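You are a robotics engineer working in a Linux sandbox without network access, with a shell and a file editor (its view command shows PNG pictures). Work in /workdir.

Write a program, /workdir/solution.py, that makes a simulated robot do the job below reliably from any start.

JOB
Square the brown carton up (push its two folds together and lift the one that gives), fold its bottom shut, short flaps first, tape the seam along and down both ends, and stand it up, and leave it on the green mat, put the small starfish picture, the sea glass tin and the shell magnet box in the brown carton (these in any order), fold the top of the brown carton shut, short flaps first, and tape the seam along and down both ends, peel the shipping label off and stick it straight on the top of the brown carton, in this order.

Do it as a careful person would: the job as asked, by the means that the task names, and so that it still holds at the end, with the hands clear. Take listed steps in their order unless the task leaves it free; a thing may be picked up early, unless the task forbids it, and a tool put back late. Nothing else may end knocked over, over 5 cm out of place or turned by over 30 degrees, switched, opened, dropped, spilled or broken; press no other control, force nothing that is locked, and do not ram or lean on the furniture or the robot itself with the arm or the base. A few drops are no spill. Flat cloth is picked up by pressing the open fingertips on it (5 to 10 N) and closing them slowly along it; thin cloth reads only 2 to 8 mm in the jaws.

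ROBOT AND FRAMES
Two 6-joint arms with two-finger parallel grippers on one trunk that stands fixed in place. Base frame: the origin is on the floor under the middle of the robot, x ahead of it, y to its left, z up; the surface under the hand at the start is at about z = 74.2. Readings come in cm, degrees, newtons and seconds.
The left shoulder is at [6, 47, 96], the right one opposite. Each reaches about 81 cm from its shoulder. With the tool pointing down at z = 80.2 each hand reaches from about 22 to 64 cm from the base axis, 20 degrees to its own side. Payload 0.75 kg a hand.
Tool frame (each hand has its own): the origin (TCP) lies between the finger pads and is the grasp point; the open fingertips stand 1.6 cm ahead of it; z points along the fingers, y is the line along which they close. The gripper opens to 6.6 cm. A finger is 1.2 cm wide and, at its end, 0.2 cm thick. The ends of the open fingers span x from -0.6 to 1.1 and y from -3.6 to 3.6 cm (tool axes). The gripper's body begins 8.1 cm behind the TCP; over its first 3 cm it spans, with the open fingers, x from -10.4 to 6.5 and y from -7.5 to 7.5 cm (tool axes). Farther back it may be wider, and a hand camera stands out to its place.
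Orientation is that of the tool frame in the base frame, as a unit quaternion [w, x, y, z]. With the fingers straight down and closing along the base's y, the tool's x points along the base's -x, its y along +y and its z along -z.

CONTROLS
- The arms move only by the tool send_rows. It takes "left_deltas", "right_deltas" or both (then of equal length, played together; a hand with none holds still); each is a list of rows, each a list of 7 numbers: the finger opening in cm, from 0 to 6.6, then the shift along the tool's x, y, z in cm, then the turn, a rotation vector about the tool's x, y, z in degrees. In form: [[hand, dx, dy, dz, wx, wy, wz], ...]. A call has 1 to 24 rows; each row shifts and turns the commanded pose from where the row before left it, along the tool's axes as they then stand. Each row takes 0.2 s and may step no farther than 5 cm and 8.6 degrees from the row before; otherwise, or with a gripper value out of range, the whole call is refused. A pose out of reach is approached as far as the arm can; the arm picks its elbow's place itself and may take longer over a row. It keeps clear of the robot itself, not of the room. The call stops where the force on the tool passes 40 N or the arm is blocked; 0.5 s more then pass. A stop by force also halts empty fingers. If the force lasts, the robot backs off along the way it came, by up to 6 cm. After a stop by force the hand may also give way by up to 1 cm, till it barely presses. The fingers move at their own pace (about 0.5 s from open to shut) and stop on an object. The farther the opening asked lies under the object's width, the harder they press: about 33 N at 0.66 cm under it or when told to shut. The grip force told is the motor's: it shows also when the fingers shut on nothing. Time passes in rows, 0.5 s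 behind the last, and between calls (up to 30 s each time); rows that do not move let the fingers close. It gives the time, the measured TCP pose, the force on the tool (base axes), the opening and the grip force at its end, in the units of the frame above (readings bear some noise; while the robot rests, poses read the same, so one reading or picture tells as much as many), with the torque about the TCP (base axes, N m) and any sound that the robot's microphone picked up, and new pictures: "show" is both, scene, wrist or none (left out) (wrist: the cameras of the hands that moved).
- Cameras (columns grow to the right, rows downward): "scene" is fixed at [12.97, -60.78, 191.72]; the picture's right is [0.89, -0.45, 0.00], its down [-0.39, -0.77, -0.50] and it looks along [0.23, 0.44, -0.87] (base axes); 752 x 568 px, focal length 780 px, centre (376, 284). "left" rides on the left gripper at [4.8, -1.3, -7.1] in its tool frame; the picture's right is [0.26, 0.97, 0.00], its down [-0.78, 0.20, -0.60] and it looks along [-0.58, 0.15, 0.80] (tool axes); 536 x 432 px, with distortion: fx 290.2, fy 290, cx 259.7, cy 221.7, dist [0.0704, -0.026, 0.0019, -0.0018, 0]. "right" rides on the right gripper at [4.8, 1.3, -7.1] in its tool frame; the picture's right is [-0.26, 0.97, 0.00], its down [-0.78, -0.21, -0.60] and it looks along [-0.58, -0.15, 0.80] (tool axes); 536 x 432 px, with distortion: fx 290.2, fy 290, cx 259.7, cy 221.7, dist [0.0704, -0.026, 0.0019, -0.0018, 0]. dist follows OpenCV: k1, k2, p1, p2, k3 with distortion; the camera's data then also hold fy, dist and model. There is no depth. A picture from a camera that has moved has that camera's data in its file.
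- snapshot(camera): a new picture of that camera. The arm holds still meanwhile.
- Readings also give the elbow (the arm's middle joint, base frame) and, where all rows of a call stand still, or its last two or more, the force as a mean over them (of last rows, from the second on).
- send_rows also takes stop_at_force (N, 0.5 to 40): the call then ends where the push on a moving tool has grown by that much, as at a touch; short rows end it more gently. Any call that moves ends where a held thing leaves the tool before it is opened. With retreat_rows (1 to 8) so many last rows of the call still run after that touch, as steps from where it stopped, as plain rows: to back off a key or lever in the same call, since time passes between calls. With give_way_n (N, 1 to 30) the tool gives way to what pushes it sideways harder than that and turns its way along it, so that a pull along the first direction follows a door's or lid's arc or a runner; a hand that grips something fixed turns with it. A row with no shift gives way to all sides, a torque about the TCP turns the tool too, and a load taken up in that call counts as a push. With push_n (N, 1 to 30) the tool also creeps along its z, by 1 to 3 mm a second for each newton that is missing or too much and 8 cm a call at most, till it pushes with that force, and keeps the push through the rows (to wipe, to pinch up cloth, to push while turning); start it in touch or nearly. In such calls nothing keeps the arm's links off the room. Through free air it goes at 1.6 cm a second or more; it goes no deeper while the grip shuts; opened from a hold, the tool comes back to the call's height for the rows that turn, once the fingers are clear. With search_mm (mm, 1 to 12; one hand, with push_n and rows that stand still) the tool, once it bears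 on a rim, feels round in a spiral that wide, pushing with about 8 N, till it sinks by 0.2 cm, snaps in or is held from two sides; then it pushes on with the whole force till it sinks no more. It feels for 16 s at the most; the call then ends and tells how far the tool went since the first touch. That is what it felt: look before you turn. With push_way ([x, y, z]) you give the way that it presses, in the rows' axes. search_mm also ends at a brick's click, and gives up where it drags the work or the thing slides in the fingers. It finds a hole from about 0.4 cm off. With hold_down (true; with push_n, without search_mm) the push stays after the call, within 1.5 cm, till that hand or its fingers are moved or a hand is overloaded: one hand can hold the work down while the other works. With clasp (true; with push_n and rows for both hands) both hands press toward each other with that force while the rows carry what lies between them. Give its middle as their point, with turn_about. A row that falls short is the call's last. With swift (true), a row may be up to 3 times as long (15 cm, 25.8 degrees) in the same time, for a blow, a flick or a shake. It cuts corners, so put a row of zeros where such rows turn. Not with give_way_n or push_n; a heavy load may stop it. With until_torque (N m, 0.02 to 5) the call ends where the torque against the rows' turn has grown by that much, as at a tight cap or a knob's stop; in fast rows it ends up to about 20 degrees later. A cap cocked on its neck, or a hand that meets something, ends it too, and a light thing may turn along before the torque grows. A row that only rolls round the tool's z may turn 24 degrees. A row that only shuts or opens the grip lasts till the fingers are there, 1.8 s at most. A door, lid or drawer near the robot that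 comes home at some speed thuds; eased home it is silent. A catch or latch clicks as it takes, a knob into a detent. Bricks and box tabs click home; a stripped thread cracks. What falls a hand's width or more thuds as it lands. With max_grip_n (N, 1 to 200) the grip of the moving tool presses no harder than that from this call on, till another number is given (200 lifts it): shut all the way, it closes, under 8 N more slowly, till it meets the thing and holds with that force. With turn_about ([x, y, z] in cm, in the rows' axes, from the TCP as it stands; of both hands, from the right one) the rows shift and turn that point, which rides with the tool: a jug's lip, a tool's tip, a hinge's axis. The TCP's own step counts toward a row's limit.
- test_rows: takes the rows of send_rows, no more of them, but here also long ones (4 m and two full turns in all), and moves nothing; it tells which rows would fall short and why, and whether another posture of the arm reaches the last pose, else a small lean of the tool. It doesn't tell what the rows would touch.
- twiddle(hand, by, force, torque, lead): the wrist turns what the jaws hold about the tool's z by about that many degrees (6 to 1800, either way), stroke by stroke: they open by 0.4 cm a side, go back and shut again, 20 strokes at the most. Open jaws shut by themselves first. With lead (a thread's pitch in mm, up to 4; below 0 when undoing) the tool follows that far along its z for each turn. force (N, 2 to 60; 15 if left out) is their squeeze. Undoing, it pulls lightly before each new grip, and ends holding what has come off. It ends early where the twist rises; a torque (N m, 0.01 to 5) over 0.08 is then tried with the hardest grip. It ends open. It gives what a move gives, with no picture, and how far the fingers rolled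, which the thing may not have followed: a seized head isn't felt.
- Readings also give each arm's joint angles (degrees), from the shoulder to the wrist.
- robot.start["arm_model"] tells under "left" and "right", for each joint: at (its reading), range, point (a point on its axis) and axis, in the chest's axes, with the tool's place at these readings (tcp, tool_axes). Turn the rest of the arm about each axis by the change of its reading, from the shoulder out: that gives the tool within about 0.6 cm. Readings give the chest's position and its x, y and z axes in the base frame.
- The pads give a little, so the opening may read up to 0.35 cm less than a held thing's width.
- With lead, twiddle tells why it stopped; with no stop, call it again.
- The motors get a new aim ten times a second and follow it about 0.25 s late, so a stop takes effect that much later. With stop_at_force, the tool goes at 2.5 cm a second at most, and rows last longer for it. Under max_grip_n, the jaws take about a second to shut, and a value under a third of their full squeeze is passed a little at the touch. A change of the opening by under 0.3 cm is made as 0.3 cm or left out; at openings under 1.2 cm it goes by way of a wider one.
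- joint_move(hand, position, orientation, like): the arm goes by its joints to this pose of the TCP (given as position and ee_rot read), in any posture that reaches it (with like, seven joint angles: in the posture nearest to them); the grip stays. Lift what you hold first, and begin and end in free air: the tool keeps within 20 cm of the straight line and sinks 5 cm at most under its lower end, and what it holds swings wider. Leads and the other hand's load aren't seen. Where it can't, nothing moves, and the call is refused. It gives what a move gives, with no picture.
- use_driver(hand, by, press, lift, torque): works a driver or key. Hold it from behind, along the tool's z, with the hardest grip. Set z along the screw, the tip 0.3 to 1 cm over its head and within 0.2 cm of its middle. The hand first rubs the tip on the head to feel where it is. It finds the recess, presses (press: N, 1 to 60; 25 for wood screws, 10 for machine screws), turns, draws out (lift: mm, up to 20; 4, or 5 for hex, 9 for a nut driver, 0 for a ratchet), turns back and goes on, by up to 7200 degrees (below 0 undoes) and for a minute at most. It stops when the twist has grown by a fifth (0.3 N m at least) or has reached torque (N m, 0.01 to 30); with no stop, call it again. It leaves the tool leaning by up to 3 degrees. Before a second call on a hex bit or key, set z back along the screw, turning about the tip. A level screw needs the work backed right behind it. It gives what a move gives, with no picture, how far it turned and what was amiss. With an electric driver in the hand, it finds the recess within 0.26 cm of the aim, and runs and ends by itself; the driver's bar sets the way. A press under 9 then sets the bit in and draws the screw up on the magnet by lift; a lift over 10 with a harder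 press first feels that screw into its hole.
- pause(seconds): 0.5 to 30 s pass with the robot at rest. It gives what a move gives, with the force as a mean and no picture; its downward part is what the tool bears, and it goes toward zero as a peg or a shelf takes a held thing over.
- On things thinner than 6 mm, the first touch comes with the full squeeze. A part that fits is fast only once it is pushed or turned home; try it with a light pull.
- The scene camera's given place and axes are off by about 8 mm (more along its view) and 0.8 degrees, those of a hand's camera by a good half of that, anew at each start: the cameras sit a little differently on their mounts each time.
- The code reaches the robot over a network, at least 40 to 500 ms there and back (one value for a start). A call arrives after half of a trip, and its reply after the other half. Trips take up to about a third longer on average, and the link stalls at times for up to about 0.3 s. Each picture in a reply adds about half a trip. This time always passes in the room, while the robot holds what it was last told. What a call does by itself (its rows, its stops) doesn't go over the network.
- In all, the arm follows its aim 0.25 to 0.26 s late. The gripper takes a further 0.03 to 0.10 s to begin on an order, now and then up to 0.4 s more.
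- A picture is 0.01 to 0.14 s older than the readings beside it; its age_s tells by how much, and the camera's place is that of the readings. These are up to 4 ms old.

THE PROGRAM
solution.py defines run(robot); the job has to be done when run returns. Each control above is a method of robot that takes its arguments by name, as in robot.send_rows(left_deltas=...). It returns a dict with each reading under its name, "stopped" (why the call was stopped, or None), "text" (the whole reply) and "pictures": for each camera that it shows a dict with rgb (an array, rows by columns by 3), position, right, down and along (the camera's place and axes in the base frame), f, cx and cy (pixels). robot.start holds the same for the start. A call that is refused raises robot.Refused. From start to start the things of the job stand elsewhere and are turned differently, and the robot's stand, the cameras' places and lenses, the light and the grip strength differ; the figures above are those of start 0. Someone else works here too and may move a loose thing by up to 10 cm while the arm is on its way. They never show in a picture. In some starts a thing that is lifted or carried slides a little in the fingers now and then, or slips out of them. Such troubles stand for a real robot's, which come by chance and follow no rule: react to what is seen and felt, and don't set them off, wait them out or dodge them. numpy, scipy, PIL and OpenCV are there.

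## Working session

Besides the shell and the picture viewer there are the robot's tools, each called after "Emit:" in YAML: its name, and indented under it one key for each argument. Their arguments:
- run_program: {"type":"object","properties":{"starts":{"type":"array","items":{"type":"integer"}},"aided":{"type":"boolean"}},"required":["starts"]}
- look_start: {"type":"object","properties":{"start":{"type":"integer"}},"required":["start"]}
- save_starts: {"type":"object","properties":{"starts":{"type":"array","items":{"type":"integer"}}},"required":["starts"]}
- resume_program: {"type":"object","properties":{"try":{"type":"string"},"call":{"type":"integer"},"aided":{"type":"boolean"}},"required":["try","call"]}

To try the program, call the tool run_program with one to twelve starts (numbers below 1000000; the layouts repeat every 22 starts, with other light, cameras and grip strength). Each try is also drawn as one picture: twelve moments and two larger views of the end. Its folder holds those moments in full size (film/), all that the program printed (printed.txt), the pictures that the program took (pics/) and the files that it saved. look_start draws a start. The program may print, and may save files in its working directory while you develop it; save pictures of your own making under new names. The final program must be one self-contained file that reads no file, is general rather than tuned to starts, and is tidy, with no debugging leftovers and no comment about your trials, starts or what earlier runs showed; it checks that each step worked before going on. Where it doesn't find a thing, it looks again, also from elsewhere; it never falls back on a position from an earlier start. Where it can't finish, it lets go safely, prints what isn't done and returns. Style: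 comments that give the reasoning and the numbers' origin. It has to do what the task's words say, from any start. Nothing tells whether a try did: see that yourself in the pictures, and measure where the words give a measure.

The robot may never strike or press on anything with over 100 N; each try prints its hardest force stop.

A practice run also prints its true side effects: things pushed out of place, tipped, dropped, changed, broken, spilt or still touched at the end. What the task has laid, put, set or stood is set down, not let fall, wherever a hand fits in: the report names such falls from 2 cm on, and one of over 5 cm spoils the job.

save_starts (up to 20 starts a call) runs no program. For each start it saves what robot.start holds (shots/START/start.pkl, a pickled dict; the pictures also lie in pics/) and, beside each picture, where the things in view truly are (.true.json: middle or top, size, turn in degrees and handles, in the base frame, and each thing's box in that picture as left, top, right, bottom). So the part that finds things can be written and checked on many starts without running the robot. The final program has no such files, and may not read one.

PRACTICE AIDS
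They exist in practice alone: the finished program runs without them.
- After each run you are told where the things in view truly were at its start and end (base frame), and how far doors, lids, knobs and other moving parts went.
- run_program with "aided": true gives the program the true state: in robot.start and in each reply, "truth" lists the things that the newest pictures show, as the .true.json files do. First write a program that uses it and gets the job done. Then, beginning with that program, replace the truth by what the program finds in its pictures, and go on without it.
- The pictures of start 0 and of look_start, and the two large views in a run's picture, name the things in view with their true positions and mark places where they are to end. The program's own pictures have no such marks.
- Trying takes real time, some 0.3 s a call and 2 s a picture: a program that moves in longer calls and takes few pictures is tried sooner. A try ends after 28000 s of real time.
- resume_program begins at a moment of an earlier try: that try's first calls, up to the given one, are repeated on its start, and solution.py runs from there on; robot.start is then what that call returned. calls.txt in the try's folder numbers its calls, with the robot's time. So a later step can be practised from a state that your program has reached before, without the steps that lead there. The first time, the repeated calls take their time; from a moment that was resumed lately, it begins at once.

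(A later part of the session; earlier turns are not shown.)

View /workdir/tmp/m.png

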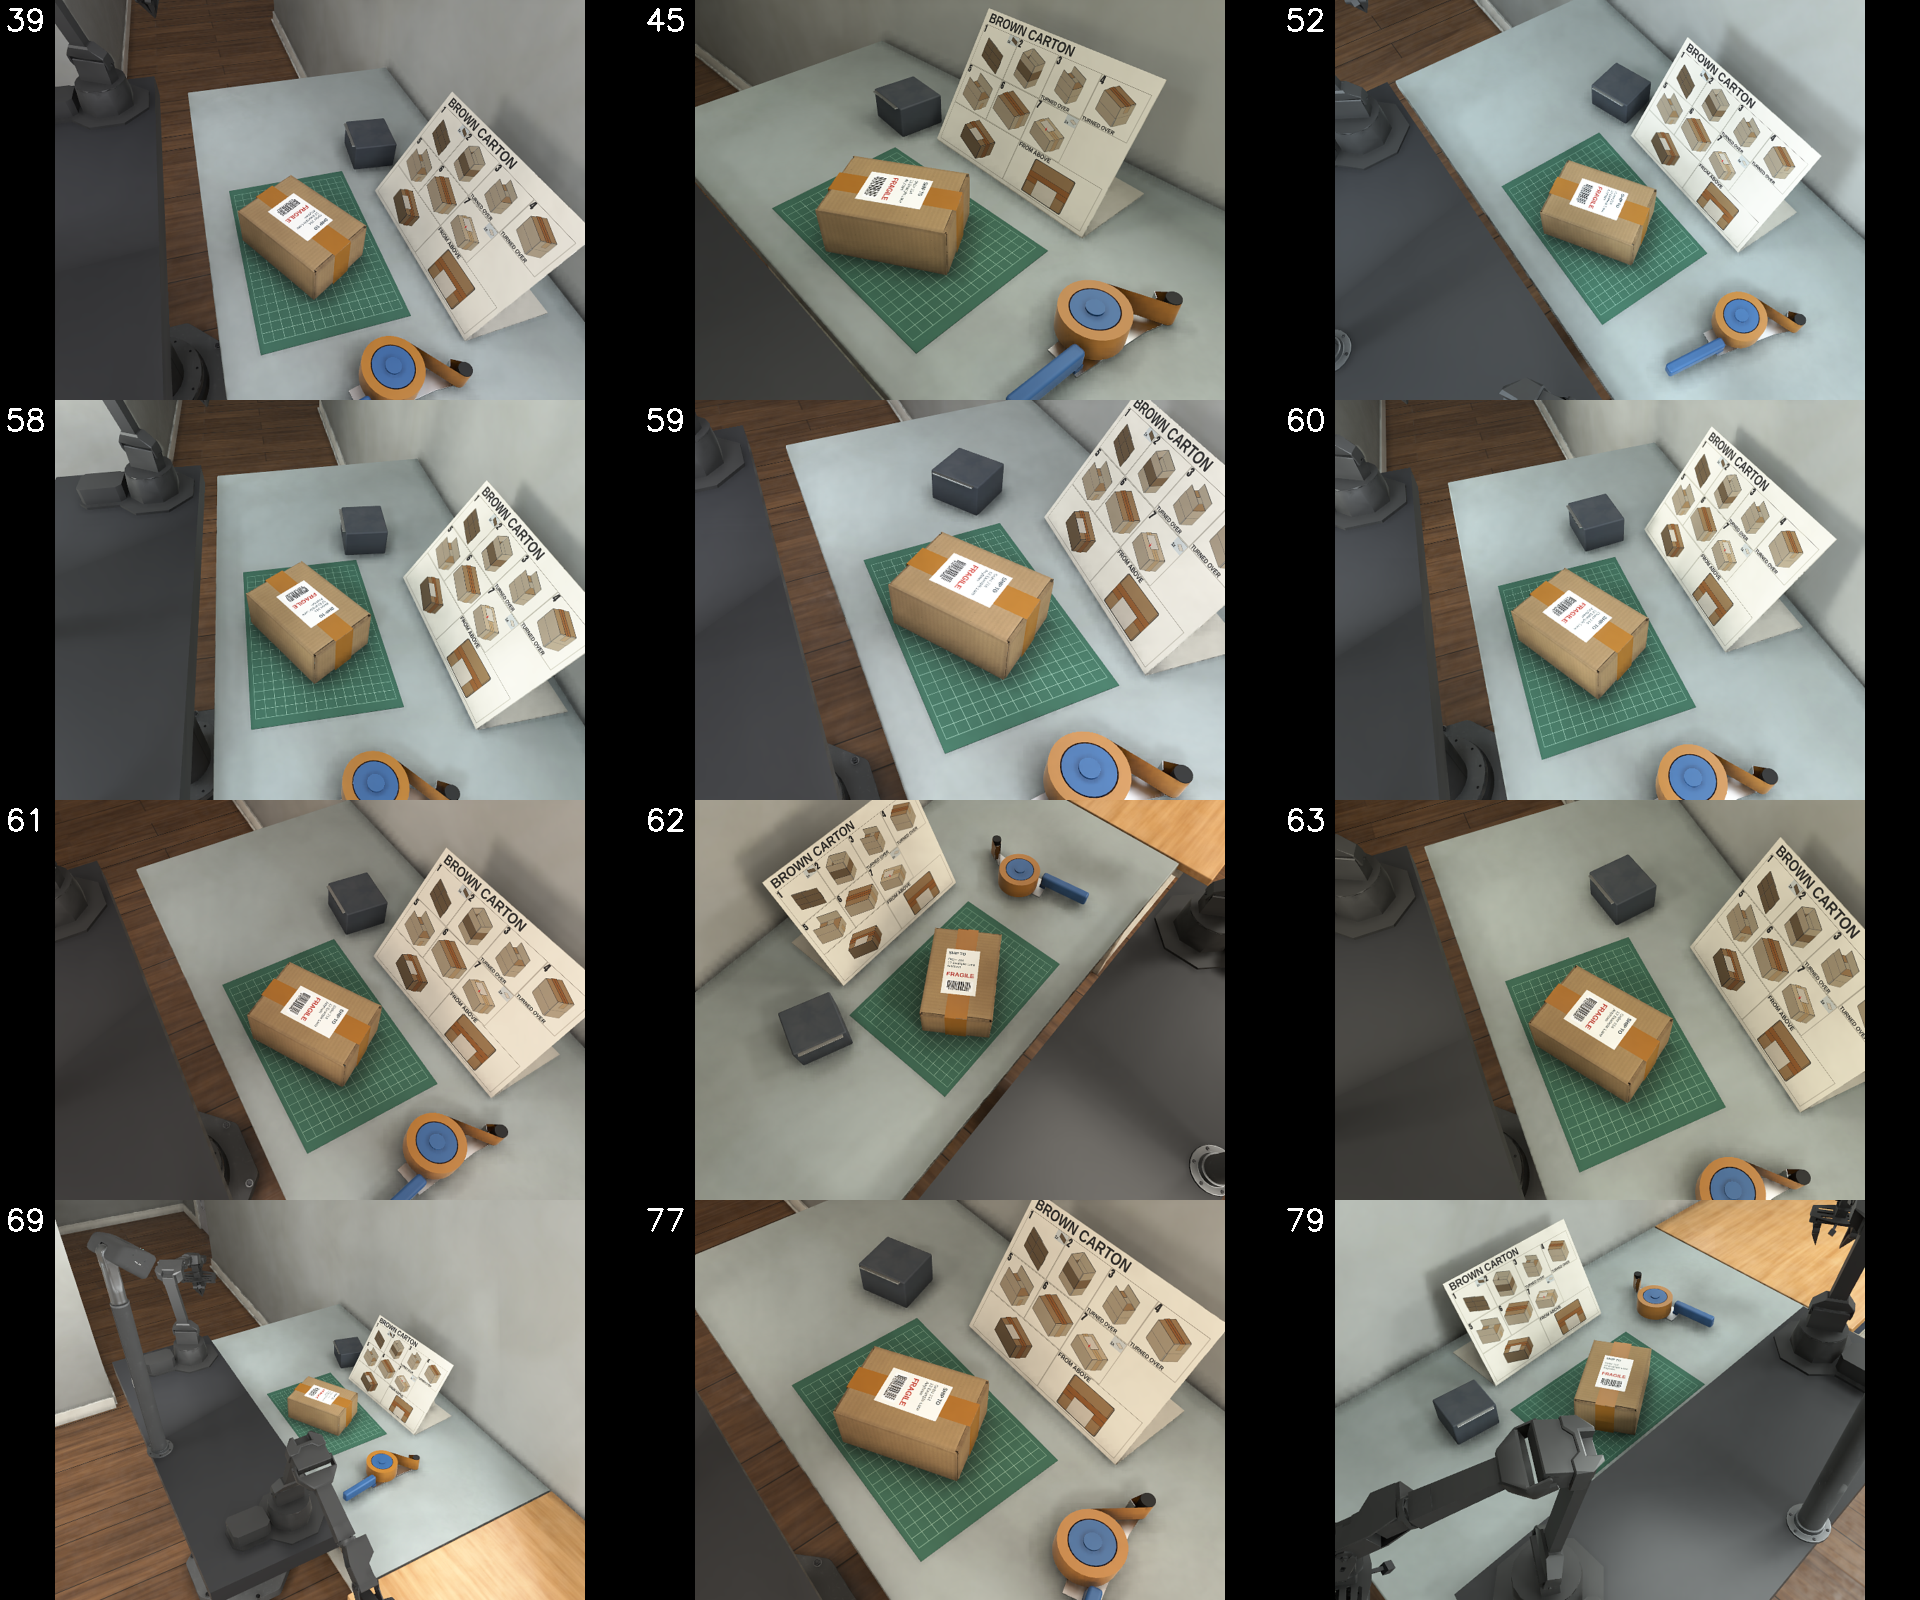

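```bash
cd /workdir; wc -l src/*.py; awk 'length>120{c++} END{print c}' src/*.py; cat src/a_geom.py src/b_arm.py
```

```text
   127 src/a_geom.py
   423 src/b_arm.py
   148 src/c_view.py
   145 src/d_things.py
   102 src/e_calib.py
   242 src/f_sight.py
   164 src/g_square.py
   129 src/h_close.py
   180 src/h_gun.py
   184 src/h_tape.py
    83 src/i_turn.py
   116 src/j_load.py
   130 src/k_label.py
   100 src/l_job.py
     6 src/z_run.py
  2279 total
41
import contextlib
import functools

import cv2
import numpy as np
from scipy.spatial.transform import Rotation

# ----------------------------------------------------------------------------
# Geometry.  Lengths are in cm, angles in degrees, poses are 4 x 4 matrices.
# ----------------------------------------------------------------------------
X, Y, Z = np.eye(3)
SIGNS = np.array([(a, b, c) for a in (-1, 1) for b in (-1, 1) for c in (-1, 1)])
inv = np.linalg.inv
norm = np.linalg.norm


class Trouble(Exception):
    """A step did not work."""


class Shortfall(Trouble):
    """An arm did not get where it was sent."""


class Caught(Trouble):
    """The tape gun has been pushed out of its seat in the fingers."""


class Slipped(Trouble):
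    """A hand has lost what it held."""


def vec(*a):
    return np.array(a, float)


def unit(v):
    return np.asarray(v, float) / norm(v)


def cos(deg):
    return np.cos(np.radians(deg))


def sin(deg):
    return np.sin(np.radians(deg))


def wrap(deg, period=360):
    return (deg + period / 2) % period - period / 2


def heading(v):
    return np.degrees(np.arctan2(v[1], v[0]))


def rot(axis, deg):
    return rot_exp(unit(axis) * deg)


def rot_exp(w):
    return cv2.Rodrigues(np.radians(np.asarray(w, float)))[0]


def rot_log(R):
    return np.degrees(Rotation.from_matrix(R).as_rotvec())


def axes(z, x=None, y=None):
    """The rotation with this z axis and with x (or y) as near to the given one as can be."""
    z = unit(z)
    x = unit(np.cross(y, z)) if x is None else unit(x - z * (x @ z))
    return np.column_stack([x, np.cross(z, x), z])


def pose(p=(0, 0, 0), R=np.eye(3)):
    M = np.eye(4)
    M[:3, :3], M[:3, 3] = R, p
    return M


def place(M, p):
    return np.asarray(p, float) @ M[:3, :3].T + M[:3, 3]


def level_pose(x, y, turn, z=0.0):
    return pose((x, y, z), rot(Z, turn))


def block(M, half):
    return place(M, SIGNS * half)


def shifted(M, d):
    return pose(M[:3, 3] + d, M[:3, :3])


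def blend(A, B, t):
    return pose(A[:3, 3] * (1 - t) + B[:3, 3] * t, A[:3, :3] @ rot_exp(rot_log(A[:3, :3].T @ B[:3, :3]) * t))


def steps_between(A, B, step, turn):
    far, angle = norm(A[:3, 3] - B[:3, 3]), norm(rot_log(A[:3, :3].T @ B[:3, :3]))
    return int(max(1, np.ceil(far / step), np.ceil(angle / turn)))


def densify(paths, step, turn):
    """Fill in poses along paths of equal length, which stay in time with each other."""
    out = [[] for _ in paths]
    for i in range(len(paths[0]) - 1):
        n = max(steps_between(p[i], p[i + 1], step, turn) for p in paths)
        for o, p in zip(out, paths):
            o += [blend(p[i], p[i + 1], k / n) for k in range(1, n + 1)]
    return out


def solve(misses, start, scale, rounds=8):
    """Gauss-Newton: the numbers that make the misses least, where misses far over scale count little."""
    p = vec(*start)
    for _ in range(rounds):
        now = misses(p)
        slopes = np.array([(misses(p + d) - now) / 1e-5 for d in 1e-5 * np.eye(len(p))])
        weighted = slopes / (1 + (now / scale) ** 2)
        p = p - np.linalg.solve(weighted @ slopes.T + 1e-9 * np.eye(len(p)), weighted @ now)
    return p


# ----------------------------------------------------------------------------
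# The arms: kinematics, collision model and a planner for moves in free air.
# Link lengths and ranges are those of robot.start["arm_model"].
# ----------------------------------------------------------------------------
TABLE = 74.0
LINKS = (((0, 0, 0), Z), ((0, 0, 0), Y), ((6, 0, 30), Y), ((0, 0, 20), Z), ((0, 0, 10), Y), ((0, 0, 10.5), Z))
LOW, HIGH = vec(-175, -104, 2, -175, -105, -175), vec(175, 70, 178, 175, 126, 175)
SLACK = -2.5  # a path may pass a limit by so many degrees; the hand then stays up to 2 cm off it
SWEEP = vec(1, 1, 0.8, 0.35, 0.4, 0.25)  # about the cm that the hand sweeps for a degree of each joint
GIVE = vec(0.33, 0.2, 0.22, 0.6, 0.3, 2.5)  # degrees that each joint yields to a N m (lag against torque read)
TIP = vec(0.25, 0, 1.6)  # middle of the fingertips, tool frame
PLINTH = (pose((-10, 0, 70)), vec(26, 70, 14))  # the robot's own platform
RESTS = [vec(-60, -15, 125, 0, 55, 0), vec(-90, 20, 100, 0, 45, 0), vec(-125, 20, 100, 0, 45, 0)]  # beside the table


def tip_at(p, R):
    return pose(p - R @ TIP, R)


def pointing(toward, tilt, x):
    """Tool axes with the fingers tipped from straight down toward a level direction, and the camera's side at x."""
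    return axes(toward * sin(tilt) - Z * cos(tilt), x=x)


class Arm:
    def __init__(self, name):
        self.name = name
        self.side = 1 if name == "left" else -1
        self.shoulder = vec(6, 47 * self.side, 96)
        self.signs = vec(-1, 1, 1, -1, 1, -1) if name == "left" else np.ones(6)
        self.camera = pose((4.8, -1.26 * self.side, -7.14),
                           axes((-0.577, 0.153 * self.side, 0.802), x=vec(0.256 * self.side, 0.967, 0)))
        self.adjust(np.zeros(16))
        self.q = self.q_read = self.read = self.motors = self.told = self.sent = self.force = None
        self.width = self.grip = 6.6
        self.rest = RESTS[0]
        self.lean, self.trim = np.zeros(6), np.zeros(6)  # see command()
        self.push = np.zeros(3)  # force to exert, base axes
        self.carry()

    def carry(self, least=-1.0, balls=(), weight=0.0, balance=TIP, point=TIP):
        """Say what the hand holds (tool frame): the opening under which it is lost, its shape as balls
        (x, y, z, radius), its weight and where that acts, and the point that works on other things.
        """
        self.least, self.load = least, np.reshape(balls, (-1, 4))
        self.weight, self.balance, self.point = weight, balance, point

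    def adjust(self, errors):
        """Take on the calibration: what the joints' zeros, the shoulder and the camera's seat are off by."""
        self.zero = errors[:6]
        self.base = pose(self.shoulder + errors[6:9], rot_exp((*errors[9:11], 0)))
        self.mount = pose(R=rot_exp((*errors[14:], 0))) @ self.camera @ pose(errors[11:14])

    def take_reading(self, reply):
        w, x, y, z = reply[self.name + "_ee_rot"]
        self.told = pose(reply[self.name + "_position"], Rotation.from_quat([x, y, z, w]).as_matrix())
        self.motors = np.delete(np.array(reply[self.name + "_joint angles"], float), 2)  # the third never turns
        self.q_read = self.motors + self.zero
        self.read = self.fk(self.q_read)
        self.force = np.array(reply[self.name + "_wrist_force"], float)
        self.width = reply[self.name + "_gripper_width"]

    @property
    def aim(self):
        return self.fk(self.q)

    @property
    def parked(self):
        return np.abs(self.q - self.rest).max() <= 5

    def frames(self, Q):
        """Origins and axes of the six joints and of the tool, for each row of joint angles."""
        A = np.radians(np.atleast_2d(Q) * self.signs)
        p, R, out = np.tile(self.base[:3, 3], (len(A), 1)), np.tile(self.base[:3, :3], (len(A), 1, 1)), []
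        for k, (offset, axis) in enumerate(LINKS):
            p = p + R @ vec(*offset)
            R = R @ Rotation.from_rotvec(A[:, k:k + 1] * axis).as_matrix()
            out.append((p, R))
        return out + [(p + 9.5 * R[:, :, 2], R)]

    def fk(self, q):
        p, R = self.frames(q)[-1]
        return pose(p[0], R[0])

    def ik(self, M):
        """Both elbow-up solutions (wrist flipped or not), and the reach that is left over."""
        M = inv(self.base) @ M
        w = M[:3, 3] - 20 * M[:3, 2]
        upper, fore, kink = np.hypot(6, 30), 30.0, heading((30, 6))
        d = np.clip(norm(w), 5, upper + fore - 1e-3)
        waist = heading(w)
        bend = np.degrees(np.arccos((d * d - upper ** 2 - fore ** 2) / (2 * upper * fore)))
        lift = np.degrees(np.arccos((d * d + upper ** 2 - fore ** 2) / (2 * upper * d)))
        shoulder, elbow = heading((w[2], norm(w[:2]))) - lift - kink, bend + kink
        W = (rot(Z, waist) @ rot(Y, shoulder + elbow)).T @ M[:3, :3]
        a, b, c = heading(W[:2, 2]), np.degrees(np.arccos(np.clip(W[2, 2], -1, 1))), heading((-W[2, 0], W[2, 1]))
        wrists = ((a, b, c), (wrap(a + 180), -b, wrap(c + 180)))
        return [vec(waist, shoulder, elbow, *t) * self.signs for t in wrists], upper + fore - norm(w)

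    def lag(self):
        """How far the working point is short of its aim."""
        return place(self.aim, self.point) - place(self.read, self.point)

    def reaching(self, point):
        """The easiest pose with the fingertips at a point: tipped away from the shoulder, short of a straight wrist."""
        away = (point - self.shoulder) * (1, 1, 0)
        return tip_at(point, pointing(unit(away), np.interp(norm(away), (32, 54), (3, 25)), -away))

    def follow(self, q, path):
        """Joint angles along the path, from q on, and their least margin to a limit in degrees."""
        Q, margin = [], np.inf
        for M in path:
            options, spare = self.ik(M)
            q = min((q + wrap(s - q) for s in options), key=lambda s: np.abs(s - q).sum())
            margin = min(margin, (q - self.zero - LOW).min(), (HIGH - q + self.zero).min(), 5 * spare)
            Q.append(q)
        return np.clip(Q, LOW + self.zero + 1, HIGH + self.zero - 1), margin

    def leads_into(self, path):
        """Whether the hand is at the start of a path, in a posture that keeps all of it in range."""
        near = steps_between(self.aim, path[0], 3, 12) == 1
        return near and self.follow(self.q, densify([[self.aim] + path], 1, 3)[0])[1] >= SLACK

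    def posture(self, path):
        """Joint angles along a path in the wrist posture that keeps all of it in range, and their margin."""
        dense = [path[0]] + densify([path], 3, 6)[0]
        options = [self.follow(q, dense) for q in self.ik(path[0])[0]]
        return max(options, key=lambda o: 100 * min(o[1], 8) - np.abs((o[0][0] - self.q) * SWEEP).sum())

    def room(self, path, boxes):
        """The least room in cm to obstacles, to joint limits and to a straight wrist; the fingers may touch the table."""
        Q, margin = self.posture(path)
        return min(margin / 4, np.abs(Q[:, 4]).min() / 7, self.clearance(Q, boxes, fingers=False).min())

    def roomiest(self, paths, boxes, enough):
        """The first path that has room enough, or else the one with the most."""
        rooms = []
        for path in paths:
            rooms.append(self.room(path, boxes))
            if rooms[-1] >= enough:
                break
        return paths[int(np.argmax(rooms))]

    def command(self, q):
        """The pose to send so that the joints come to rest at q.

        Each joint stays behind its command by its friction, on the side that it last moved to, and
        the shoulder also sags with the arm's weight.  The figures are a fit to the joint readings
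        after free moves; uncorrected they come to 2 cm at full reach.  trim holds the remainder.
        """
        self.lean = np.clip(self.lean + (q - self.q) / 0.2, -1, 1)
        self.q = q
        f = self.frames(q)
        out = [(f[k][0][0] - self.shoulder) @ f[0][1][0, :, 0] for k in (2, 4, 6)]
        weight = vec(0.091, 0.1, 0.042) @ out  # N m at the shoulder, from elbow, wrist and tool
        friction = vec(0.12, 0.52 + 0.055 * weight, 0.36, 0.18, 0.2, 0.2)
        sag = vec(0, 0.145 * weight - 0.45, 0.1, 0, 0, 0)
        at = f[6][0][0] + np.array([self.point, self.balance]) @ f[6][1][0].T
        forces = np.array([self.push, self.weight * Z])
        torque = [(R[0] @ axis) @ np.cross(at - p[0], forces).sum(0) / 100 for (p, R), (_, axis) in zip(f, LINKS)]
        motors = q - self.zero + self.lean * friction - sag + self.trim + GIVE * self.signs * torque
        return pose(self.shoulder) @ inv(self.base) @ self.fk(motors)

    def balls(self, Q):
        """Centres and radii of balls that cover fingers, gripper, cameras, load and links."""
        w = self.grip / 2
        hand = [(x, s * (w + y), z, r) for s in (-1, 1)
                for x, y, z, r in ((0.25, 0.2, 1, 0.7), (0, 0.7, -1.5, 1.2), (0, 1.3, -5, 2))]
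        hand += [(0, y, -10.3, 2.6) for y in (-5, 0, 5)]
        hand += [(-7.6, 0, -10.6, 3.2), (-4, 0, -12, 2.5), (4.8, 0, -8.8, 2.4), (0, 0, -14.5, 3.6), (0, 0, -20, 4)]
        hand = np.vstack([hand, self.load])
        f = self.frames(Q)
        centres, radii = [f[6][0][:, None] + np.einsum("nij,kj->nki", f[6][1], hand[:, :3])], list(hand[:, 3])
        for a, b, shares, r in ((2, 4, (0, 0.2, 0.4, 0.6, 0.8), 4), (1, 2, (0.4, 0.7), 5)):
            centres.append(np.stack([f[a][0] * (1 - t) + f[b][0] * t for t in shares], 1))
            radii += [r] * len(shares)
        return np.concatenate(centres, 1), np.array(radii)

    def shape(self, q=None):
        """Corners of convex parts that cover the arm, at q or as it stands: the two fingers first."""
        f = [pose(p[0], R[0]) for p, R in self.frames(self.q_read if q is None else q)]
        fingers = [np.vstack([block(f[6] @ pose((0.25, s * (self.width / 2 + 0.15), 1.5)), (1.0, 0.4, 0.3)),
                              block(f[6] @ pose((0, s * (self.width / 2 + 1.5), -6)), (2.8, 2.0, 0.1))]) for s in (-1, 1)]
        hand = [block(f[6] @ pose((x, 0, z)), half) for x, z, half in
                ((0, -9.5, (3.5, 8, 3.5)), (-2, -11.5, (9.5, 3.5, 4)), (0, -18, (4, 4.5, 6)))]
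        return fingers + hand + [np.vstack([block(f[a], 4.5), block(f[b], 5.5)]) for a, b in ((4, 2), (2, 1))]

    def clearance(self, Q, boxes, other=None, fingers=True):
        """Free space round the arm for each row of joint angles; boxes are (pose, half sizes)."""
        P, r = self.balls(Q)
        free = (P[..., 2] - TABLE - r)[:, 0 if fingers else 6:].min(1)
        base = (pose(self.shoulder - Z * 6), vec(9, 9, 10))
        for M, half in [PLINTH, base] + boxes:
            e = np.abs((P - M[:3, 3]) @ M[:3, :3]) - half
            gaps = norm(np.maximum(e, 0), axis=-1) + np.minimum(e.max(-1), 0) - r
            free = np.minimum(free, gaps[:, :-2 if M is base[0] else None].min(1))  # the upper arm sits on the base
        # From about 0.15 N m on, a load swivels between the fingers: that counts as an obstacle too.
        twist = np.cross(self.balance, self.frames(Q)[-1][1][:, 2])[:, 1] * self.weight
        free = np.minimum(free, 15 - np.abs(twist))
        if other:
            C, s = other.balls(other.q_read)
            free = np.minimum(free, (norm(P[:, :, None] - C[0], axis=-1) - r[:, None] - s).min((1, 2)) - 1.5)
        return free


def joint_line(corners, step):
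    out = [corners[0][None]]
    for a, b in zip(corners, corners[1:]):
        out.append(np.linspace(a, b, int(np.abs((b - a) * SWEEP).sum() / step) + 2)[1:])
    return np.vstack(out)


def plan(start, goal, clearance, margin=3.0):
    """Corners of a short joint path that keeps the margin, except close to its two ends."""
    ends, rng = clearance(np.array([start, goal])), np.random.default_rng(0)

    def keeps_clear(Q):
        allowed = [c - 0.3 + 0.12 * np.abs((Q - q) * SWEEP).sum(1) for c, q in zip(ends, (start, goal))]
        return clearance(Q) >= np.minimum(margin, np.minimum(*allowed))

    for spread in (0, 6, 12, 24, 48):  # up to two corners, ever farther from the straight line and mostly above it
        aside = rng.normal(size=(150 if spread else 1, 6)) / np.sqrt(SWEEP) - (0, 1, 0, 0, 0, 0)
        vias = np.clip(np.linspace(start, goal, len(aside)) + spread * aside, LOW + 8, HIGH - 8)
        nodes = np.vstack([start, goal, vias[keeps_clear(vias)]])
        is_free = functools.cache(lambda a, b: keeps_clear(joint_line(nodes[[a, b]], 3)).all())
        lengths = norm((nodes[:, None] - nodes) * SWEEP, axis=-1)
        lengths += 3 * (lengths > 0)  # what a corner costs
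        for index in np.argsort(lengths[0][:, None] + lengths + lengths[1], axis=None):
            a, b = divmod(int(index), len(nodes))
            if is_free(0, a) and is_free(b, 1) and is_free(a, b):
                return list(nodes[list(dict.fromkeys((0, a, b, 1)))])
    raise Trouble("no free way for the arm")


class Mover:
    """Moves both arms to poses in the base frame."""

    def __init__(self, robot):
        self.robot = robot
        self.left, self.right = self.arms = Arm("left"), Arm("right")
        self.heard = ""  # the sounds since a step last cleared this
        self.take(robot.start)
        for arm in self.arms:
            arm.q = arm.q_read

    def take(self, reply):
        self.reply = reply
        self.heard += "".join(line for line in reply.get("text", "").splitlines() if line.startswith("heard"))
        for arm in self.arms:
            arm.take_reading(reply)

    def other(self, arm):
        return self.left if arm is self.right else self.right

    def obstacles(self):
        return []

    def jump(self, arm, q):
        """Go straight to joint angles, by the joints.  False if the robot refuses that."""
        sent = arm.command(q)
        x, y, z, w = Rotation.from_matrix(sent[:3, :3]).as_quat().tolist()
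        try:
            self.take(self.robot.joint_move(hand=arm.name, position=sent[:3, 3].tolist(), orientation=[w, x, y, z],
                                            like=np.insert(q - arm.zero, 2, 0).tolist()))
        except self.robot.Refused:
            return False
        arm.sent = sent
        return True

    def anchor(self, arm):
        """Rows are relative, so the commanded pose has to be known: a joint move in place sets it."""
        arm.trim, arm.sent = np.zeros(6), arm.told
        self.jump(arm, arm.q_read)

    def play(self, tracks, push=None, **options):
        """Play joint paths of equal length, {arm: rows of joint angles}; push ramps to {arm: force}."""
        arms, done, count = list(tracks), 0, len(next(iter(tracks.values())))
        ramps = {arm: np.linspace(arm.push, force, count + 1)[1:] for arm, force in (push or {}).items()}
        while done < count:
            rows, index = {arm: [] for arm in arms}, []
            for k in range(done, count):
                if len(index) > 21:  # a call takes 24 rows, and a step may have to be split in three
                    break
                for arm, ramp in ramps.items():
                    arm.push = ramp[k]
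                split = densify([[arm.sent, arm.command(tracks[arm][k])] for arm in arms], 4.9, 8.4)
                for arm, poses in zip(arms, split):
                    for M in poses:
                        D, arm.sent = inv(arm.sent) @ M, M
                        rows[arm].append([float(arm.grip), *D[:3, 3].tolist(), *rot_log(D[:3, :3]).tolist()])
                index += [k] * len(split[0])
            self.take(self.robot.send_rows(**{arm.name + "_deltas": rows[arm] for arm in arms}, **options))
            done, stopped = index[-1] + 1, self.reply["stopped"]
            if stopped:  # that makes the measured pose the commanded one, also for a hand that was holding still
                for arm in self.arms:
                    arm.q, arm.sent = arm.q_read if arm in arms else arm.q, arm.told
                holding = {arm: arm.push for arm in self.arms if arm not in arms and arm.push.any()}
                if holding and "held thing left" in stopped:
                    self.press(holding)
            for arm in arms:
                if arm.width < arm.least:
                    arm.carry()
                    arm.push = 0 * Z
                    raise Slipped("the %s hand lost its hold" % arm.name)
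            if stopped:
                if "held thing left" not in stopped:
                    raise (Shortfall if "blocked" in stopped else Trouble)("the arm was stopped: " + stopped)
                # That stop also comes when card slides out from between open fingers, which does no harm.
                done = int(np.argmin(sum(np.abs((tracks[arm][:done] - arm.q) * SWEEP).sum(1) for arm in arms))) + 1
                done = min(max(done, index[0] + 1), count - 1) if index[0] < count - 1 else count
            elif "out of reach" in self.reply["text"]:
                goals = {arm: tracks[arm][done - 1] for arm in arms}
                for arm in arms:
                    self.anchor(arm)
                if any(steps_between(arm.read, arm.fk(q), 3, 12) > 1 or np.abs(arm.q - q).max() > 45 for arm, q in goals.items()):
                    raise Shortfall("a pose was out of reach")
                for arm, q in goals.items():
                    arm.q = q

    def go(self, paths, step=2.0, turn=6.0, **options):
        """Straight moves through {arm: pose or list of poses}; step and turn are those of one row."""
        lists = [[arm.aim] + (p if isinstance(p, list) else [p]) for arm, p in paths.items()]
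        tracks = {}
        for arm, path in zip(paths, densify(lists, step, turn)):
            tracks[arm], margin = arm.follow(arm.q, path)
            if margin < SLACK:
                raise Trouble("the path is out of the %s arm's range" % arm.name)
        self.play(tracks, **options)

    def nudge(self, arm, d, step=1.0):
        self.go({arm: shifted(arm.aim, d)}, step)

    def settle(self, *arms, within=0.2):
        """In free air: take out what the readings show to be left of the lag."""
        for _ in range(3):
            off = [arm for arm in arms if norm(arm.read[:3, 3] - arm.aim[:3, 3]) > within]
            if not off:
                break
            for arm in off:
                miss = arm.q - arm.q_read
                arm.trim = np.clip(arm.trim + miss, -3, 3)
                arm.lean = np.clip(arm.lean + miss / 0.4, -1, 1)
            self.play({arm: [arm.q] * 2 for arm in off})

    def press(self, forces, rows=5, **options):
        self.play({arm: np.array([arm.q] * rows) for arm in forces}, forces, **options)

    def feel(self, arm, way, reach):
        """Step along a way till the hand falls behind, and leave the aim at the touch.  False if nothing is there.

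        The forces read are mostly friction; 5 mm of lag are about 2 N.
        """
        first, lags = arm.aim, []
        for gone in np.arange(0.8, reach, 0.35):
            self.go({arm: shifted(first, way * gone)}, 0.2)
            lags.append(arm.lag() @ way)
            if lags[-1] > min(lags[-4:]) + 0.5:
                arm.q = arm.follow(arm.q, [shifted(first, way * (gone - lags[-1] + min(lags[-4:])))])[0][0]
                return True
        return False

    def creep(self, arm, goal):
        """Go to a pose in short steps, each worth about 10 N if it meets something.  False if it does."""
        way = unit(goal[:3, 3] - arm.aim[:3, 3])
        for M in densify([[arm.aim, goal]], 0.6, 3)[0]:
            self.go({arm: M})
            if arm.lag() @ way > 0.7:
                arm.q = arm.q_read
                return False
        return True

    def let_up(self, *arms):
        """End a push before the hands move on, or they would drag what they pressed."""
        self.go({arm: shifted(arm.aim, -0.8 * unit(arm.push)) for arm in arms}, 0.3, push={arm: 0 * Z for arm in arms})

    def set_grip(self, width, *arms, **options):
        for arm in arms:
            arm.grip = width
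        self.play({arm: np.array([arm.q] * 3) for arm in arms}, **options)

    def travel(self, arm, goal, then=(), grip=None):
        """Go round all obstacles to joint angles, or to a pose in a posture that suits the poses to come."""
        if goal.ndim == 2:
            (goal, *_), margin = arm.posture([goal] + list(then))
            if margin < SLACK:
                raise Trouble("the path is out of the %s arm's range" % arm.name)
        arm.grip, arm.trim, boxes = arm.grip if grip is None else grip, arm.trim / 2, self.obstacles()
        for last_try in (False, False, True):
            corners = plan(arm.q, goal, lambda Q: arm.clearance(Q, boxes, self.other(arm)))
            try:
                return self.trace(arm, corners)
            except Shortfall:
                if last_try:
                    raise

    def trace(self, arm, corners):
        """Follow straight lines between joint angles."""
        rows, step = [], 2 if arm.weight > 2 else 3.5  # far out, the shoulder cannot lift a load fast
        for leg in zip(corners, corners[1:]):
            Q = joint_line(leg, 0.6)
            p, R = arm.frames(Q)[-1]
            straight, last = np.nonzero(np.abs(Q[:, 4]) < 12)[0], 0
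            for k in range(1, len(Q)):
                if len(straight) and k == straight[0] + 1:  # rows cannot steer a wrist that is nearly straight
                    self.play({arm: rows + [Q[k - 1]]})
                    rows, last = [], straight[-1] if self.jump(arm, Q[straight[-1]]) else k - 1
                if k > last and (k == len(Q) - 1 or np.trace(R[last].T @ R[k + 1]) < 1 + 2 * cos(7.3)
                                 or norm(p[k + 1] - p[last]) > step or np.abs(Q[k + 1] - Q[last]).max() > 9):
                    rows, last = rows + [Q[k]], k
        self.play({arm: rows or [corners[-1]]})

    def approach(self, paths, grip):
        """Bring the hands to the first poses of {arm: path}."""
        for arm, path in paths.items():
            self.travel(arm, path[0], path[1:], grip)
        self.settle(*paths)

    def park(self, *arms):
        for arm in arms:
            if not arm.parked:
                self.travel(arm, arm.rest)
```

```bash
cd /workdir; cat src/l_job.py src/z_run.py; cat dev/set.sh
```

```text
# ----------------------------------------------------------------------------
# The job.
# ----------------------------------------------------------------------------
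class Job(Labelling):
    def get_ready(self):
        for arm in self.arms:
            self.anchor(arm)
        self.find_mat()
        self.calibrate(5)

    def find_things(self):
        for arm, kinds in ((self.left, ITEMS + (LABEL,)), (self.right, (GUN,))):
            self.survey(arm, kinds)
            self.park(arm)

    def clear_up(self):
        self.slide_gun(self.gun_home)
        self.park(self.right, self.left)

    def steps(self):
        return [("find the mat and the carton", self.get_ready),
                ("find the tape gun, the label and the three things", self.find_things),
                ("square the carton up", self.square_up),
                ("stand it with its bottom up", self.stand_on_top_flaps),
                ("calibrate on the part of the mat that it has freed", lambda: self.calibrate(9)),
                ("fold and tape its bottom", self.close_end),
                ("stand it up on the mat", self.turn_over),
                ("spread its long flaps", self.spread_long_flaps),
                ("put the three things in", self.load),
                ("fold and tape its top", self.close_end),
                ("peel the label off", self.peel_label),
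                ("stick the label on", self.lay_label),
                ("smooth the label down", self.smooth_label),
                ("leave the tape gun in its place", self.clear_up)]

    def draw_back(self, arm):
        """Out of touch: back along the fingers, or with the gun up and away from the carton, as far as the range allows."""
        away = unit((arm.aim[:3, 3] - self.carton.frame[:3, 3]) * (1, 1, 0)) if self.carton else 0 * Z
        ways = [Z + away / 2, Z] if arm.weight else [-arm.aim[:3, 2], Z - arm.aim[:3, 2], Z]
        for far in (7, 4):
            for way in ways:
                path = [arm.aim, shifted(arm.aim, far * unit(way))]
                if arm.leads_into(path):
                    return self.go({arm: path[1]}, 1)

    def back_off(self):
        """After a mishap: end all pushes, put down what is held and take the hands out of the way."""
        left, right = self.arms
        right.push = 0 * Z
        if right.weight and left.push.any():  # the tape would drag the carton, so that is held till the tape is cut
            with contextlib.suppress(Trouble):
                self.anchor(right)
                self.press({left: left.push})
                x = self.roller_at(right.read)[0]
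                if x < 0.5 - END:
                    self.cut_tape(x)
                else:
                    self.draw_back(right)
                    self.draw_back(right)
        for arm in self.arms:
            arm.push = 0 * Z
            self.anchor(arm)
        for arm in self.arms:
            if not len(arm.load):
                arm.carry()
                self.set_grip(max(arm.grip, 2), arm)
            if not arm.parked:
                self.draw_back(arm)
        if right.weight:
            self.put_gun_down()
        if self.item:
            self.put_item_back()
        self.park(right, left)

    def take_stock(self):
        """Find the carton again, with its flaps wherever the step that was broken off has left them."""
        if self.carton is None:
            return
        if self.carton.stance == "lying":
            self.find_carton(self.carton, self.carton.squared(4), self.carton.squared(SPRUNG), skew=20)
            return
        sprung = [self.carton.but(flaps=(85, 85, 45, 45))] if min(self.carton.flaps[:2]) > 80 else []
        self.find_carton(self.carton, *sprung, skew=5, flaps=(0.1, 0.1, 20, 20))

    def attempt(self, name, step):
        """Do a step, with two more tries from a clean state.  False if it stays undone."""
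        for tries in range(4):
            try:
                if tries:
                    self.back_off()
                    if tries == 3:
                        break
                    self.take_stock()
                step()
                return True
            except Exception as trouble:  # whatever it is, the hands must not be left pressing or holding
                print("Trouble on the way to %s: %s." % (name, trouble))
        return False


def run(robot):
    job = Job(robot)
    steps = job.steps()
    while steps and job.attempt(*steps[0]):
        del steps[0]
    print("Not done: %s." % "; ".join(name for name, _ in steps) if steps else "The parcel is packed, taped and labelled.")
#!/bin/bash
# set.sh CK UNTIL INSPECT
cd /workdir; sed -i "s/^CK=.*/CK=$1; UNTIL=${2:-None}; INSPECT=${3:-False}/" dev/y1.py; dev/mk.sh dev/y1.py
```

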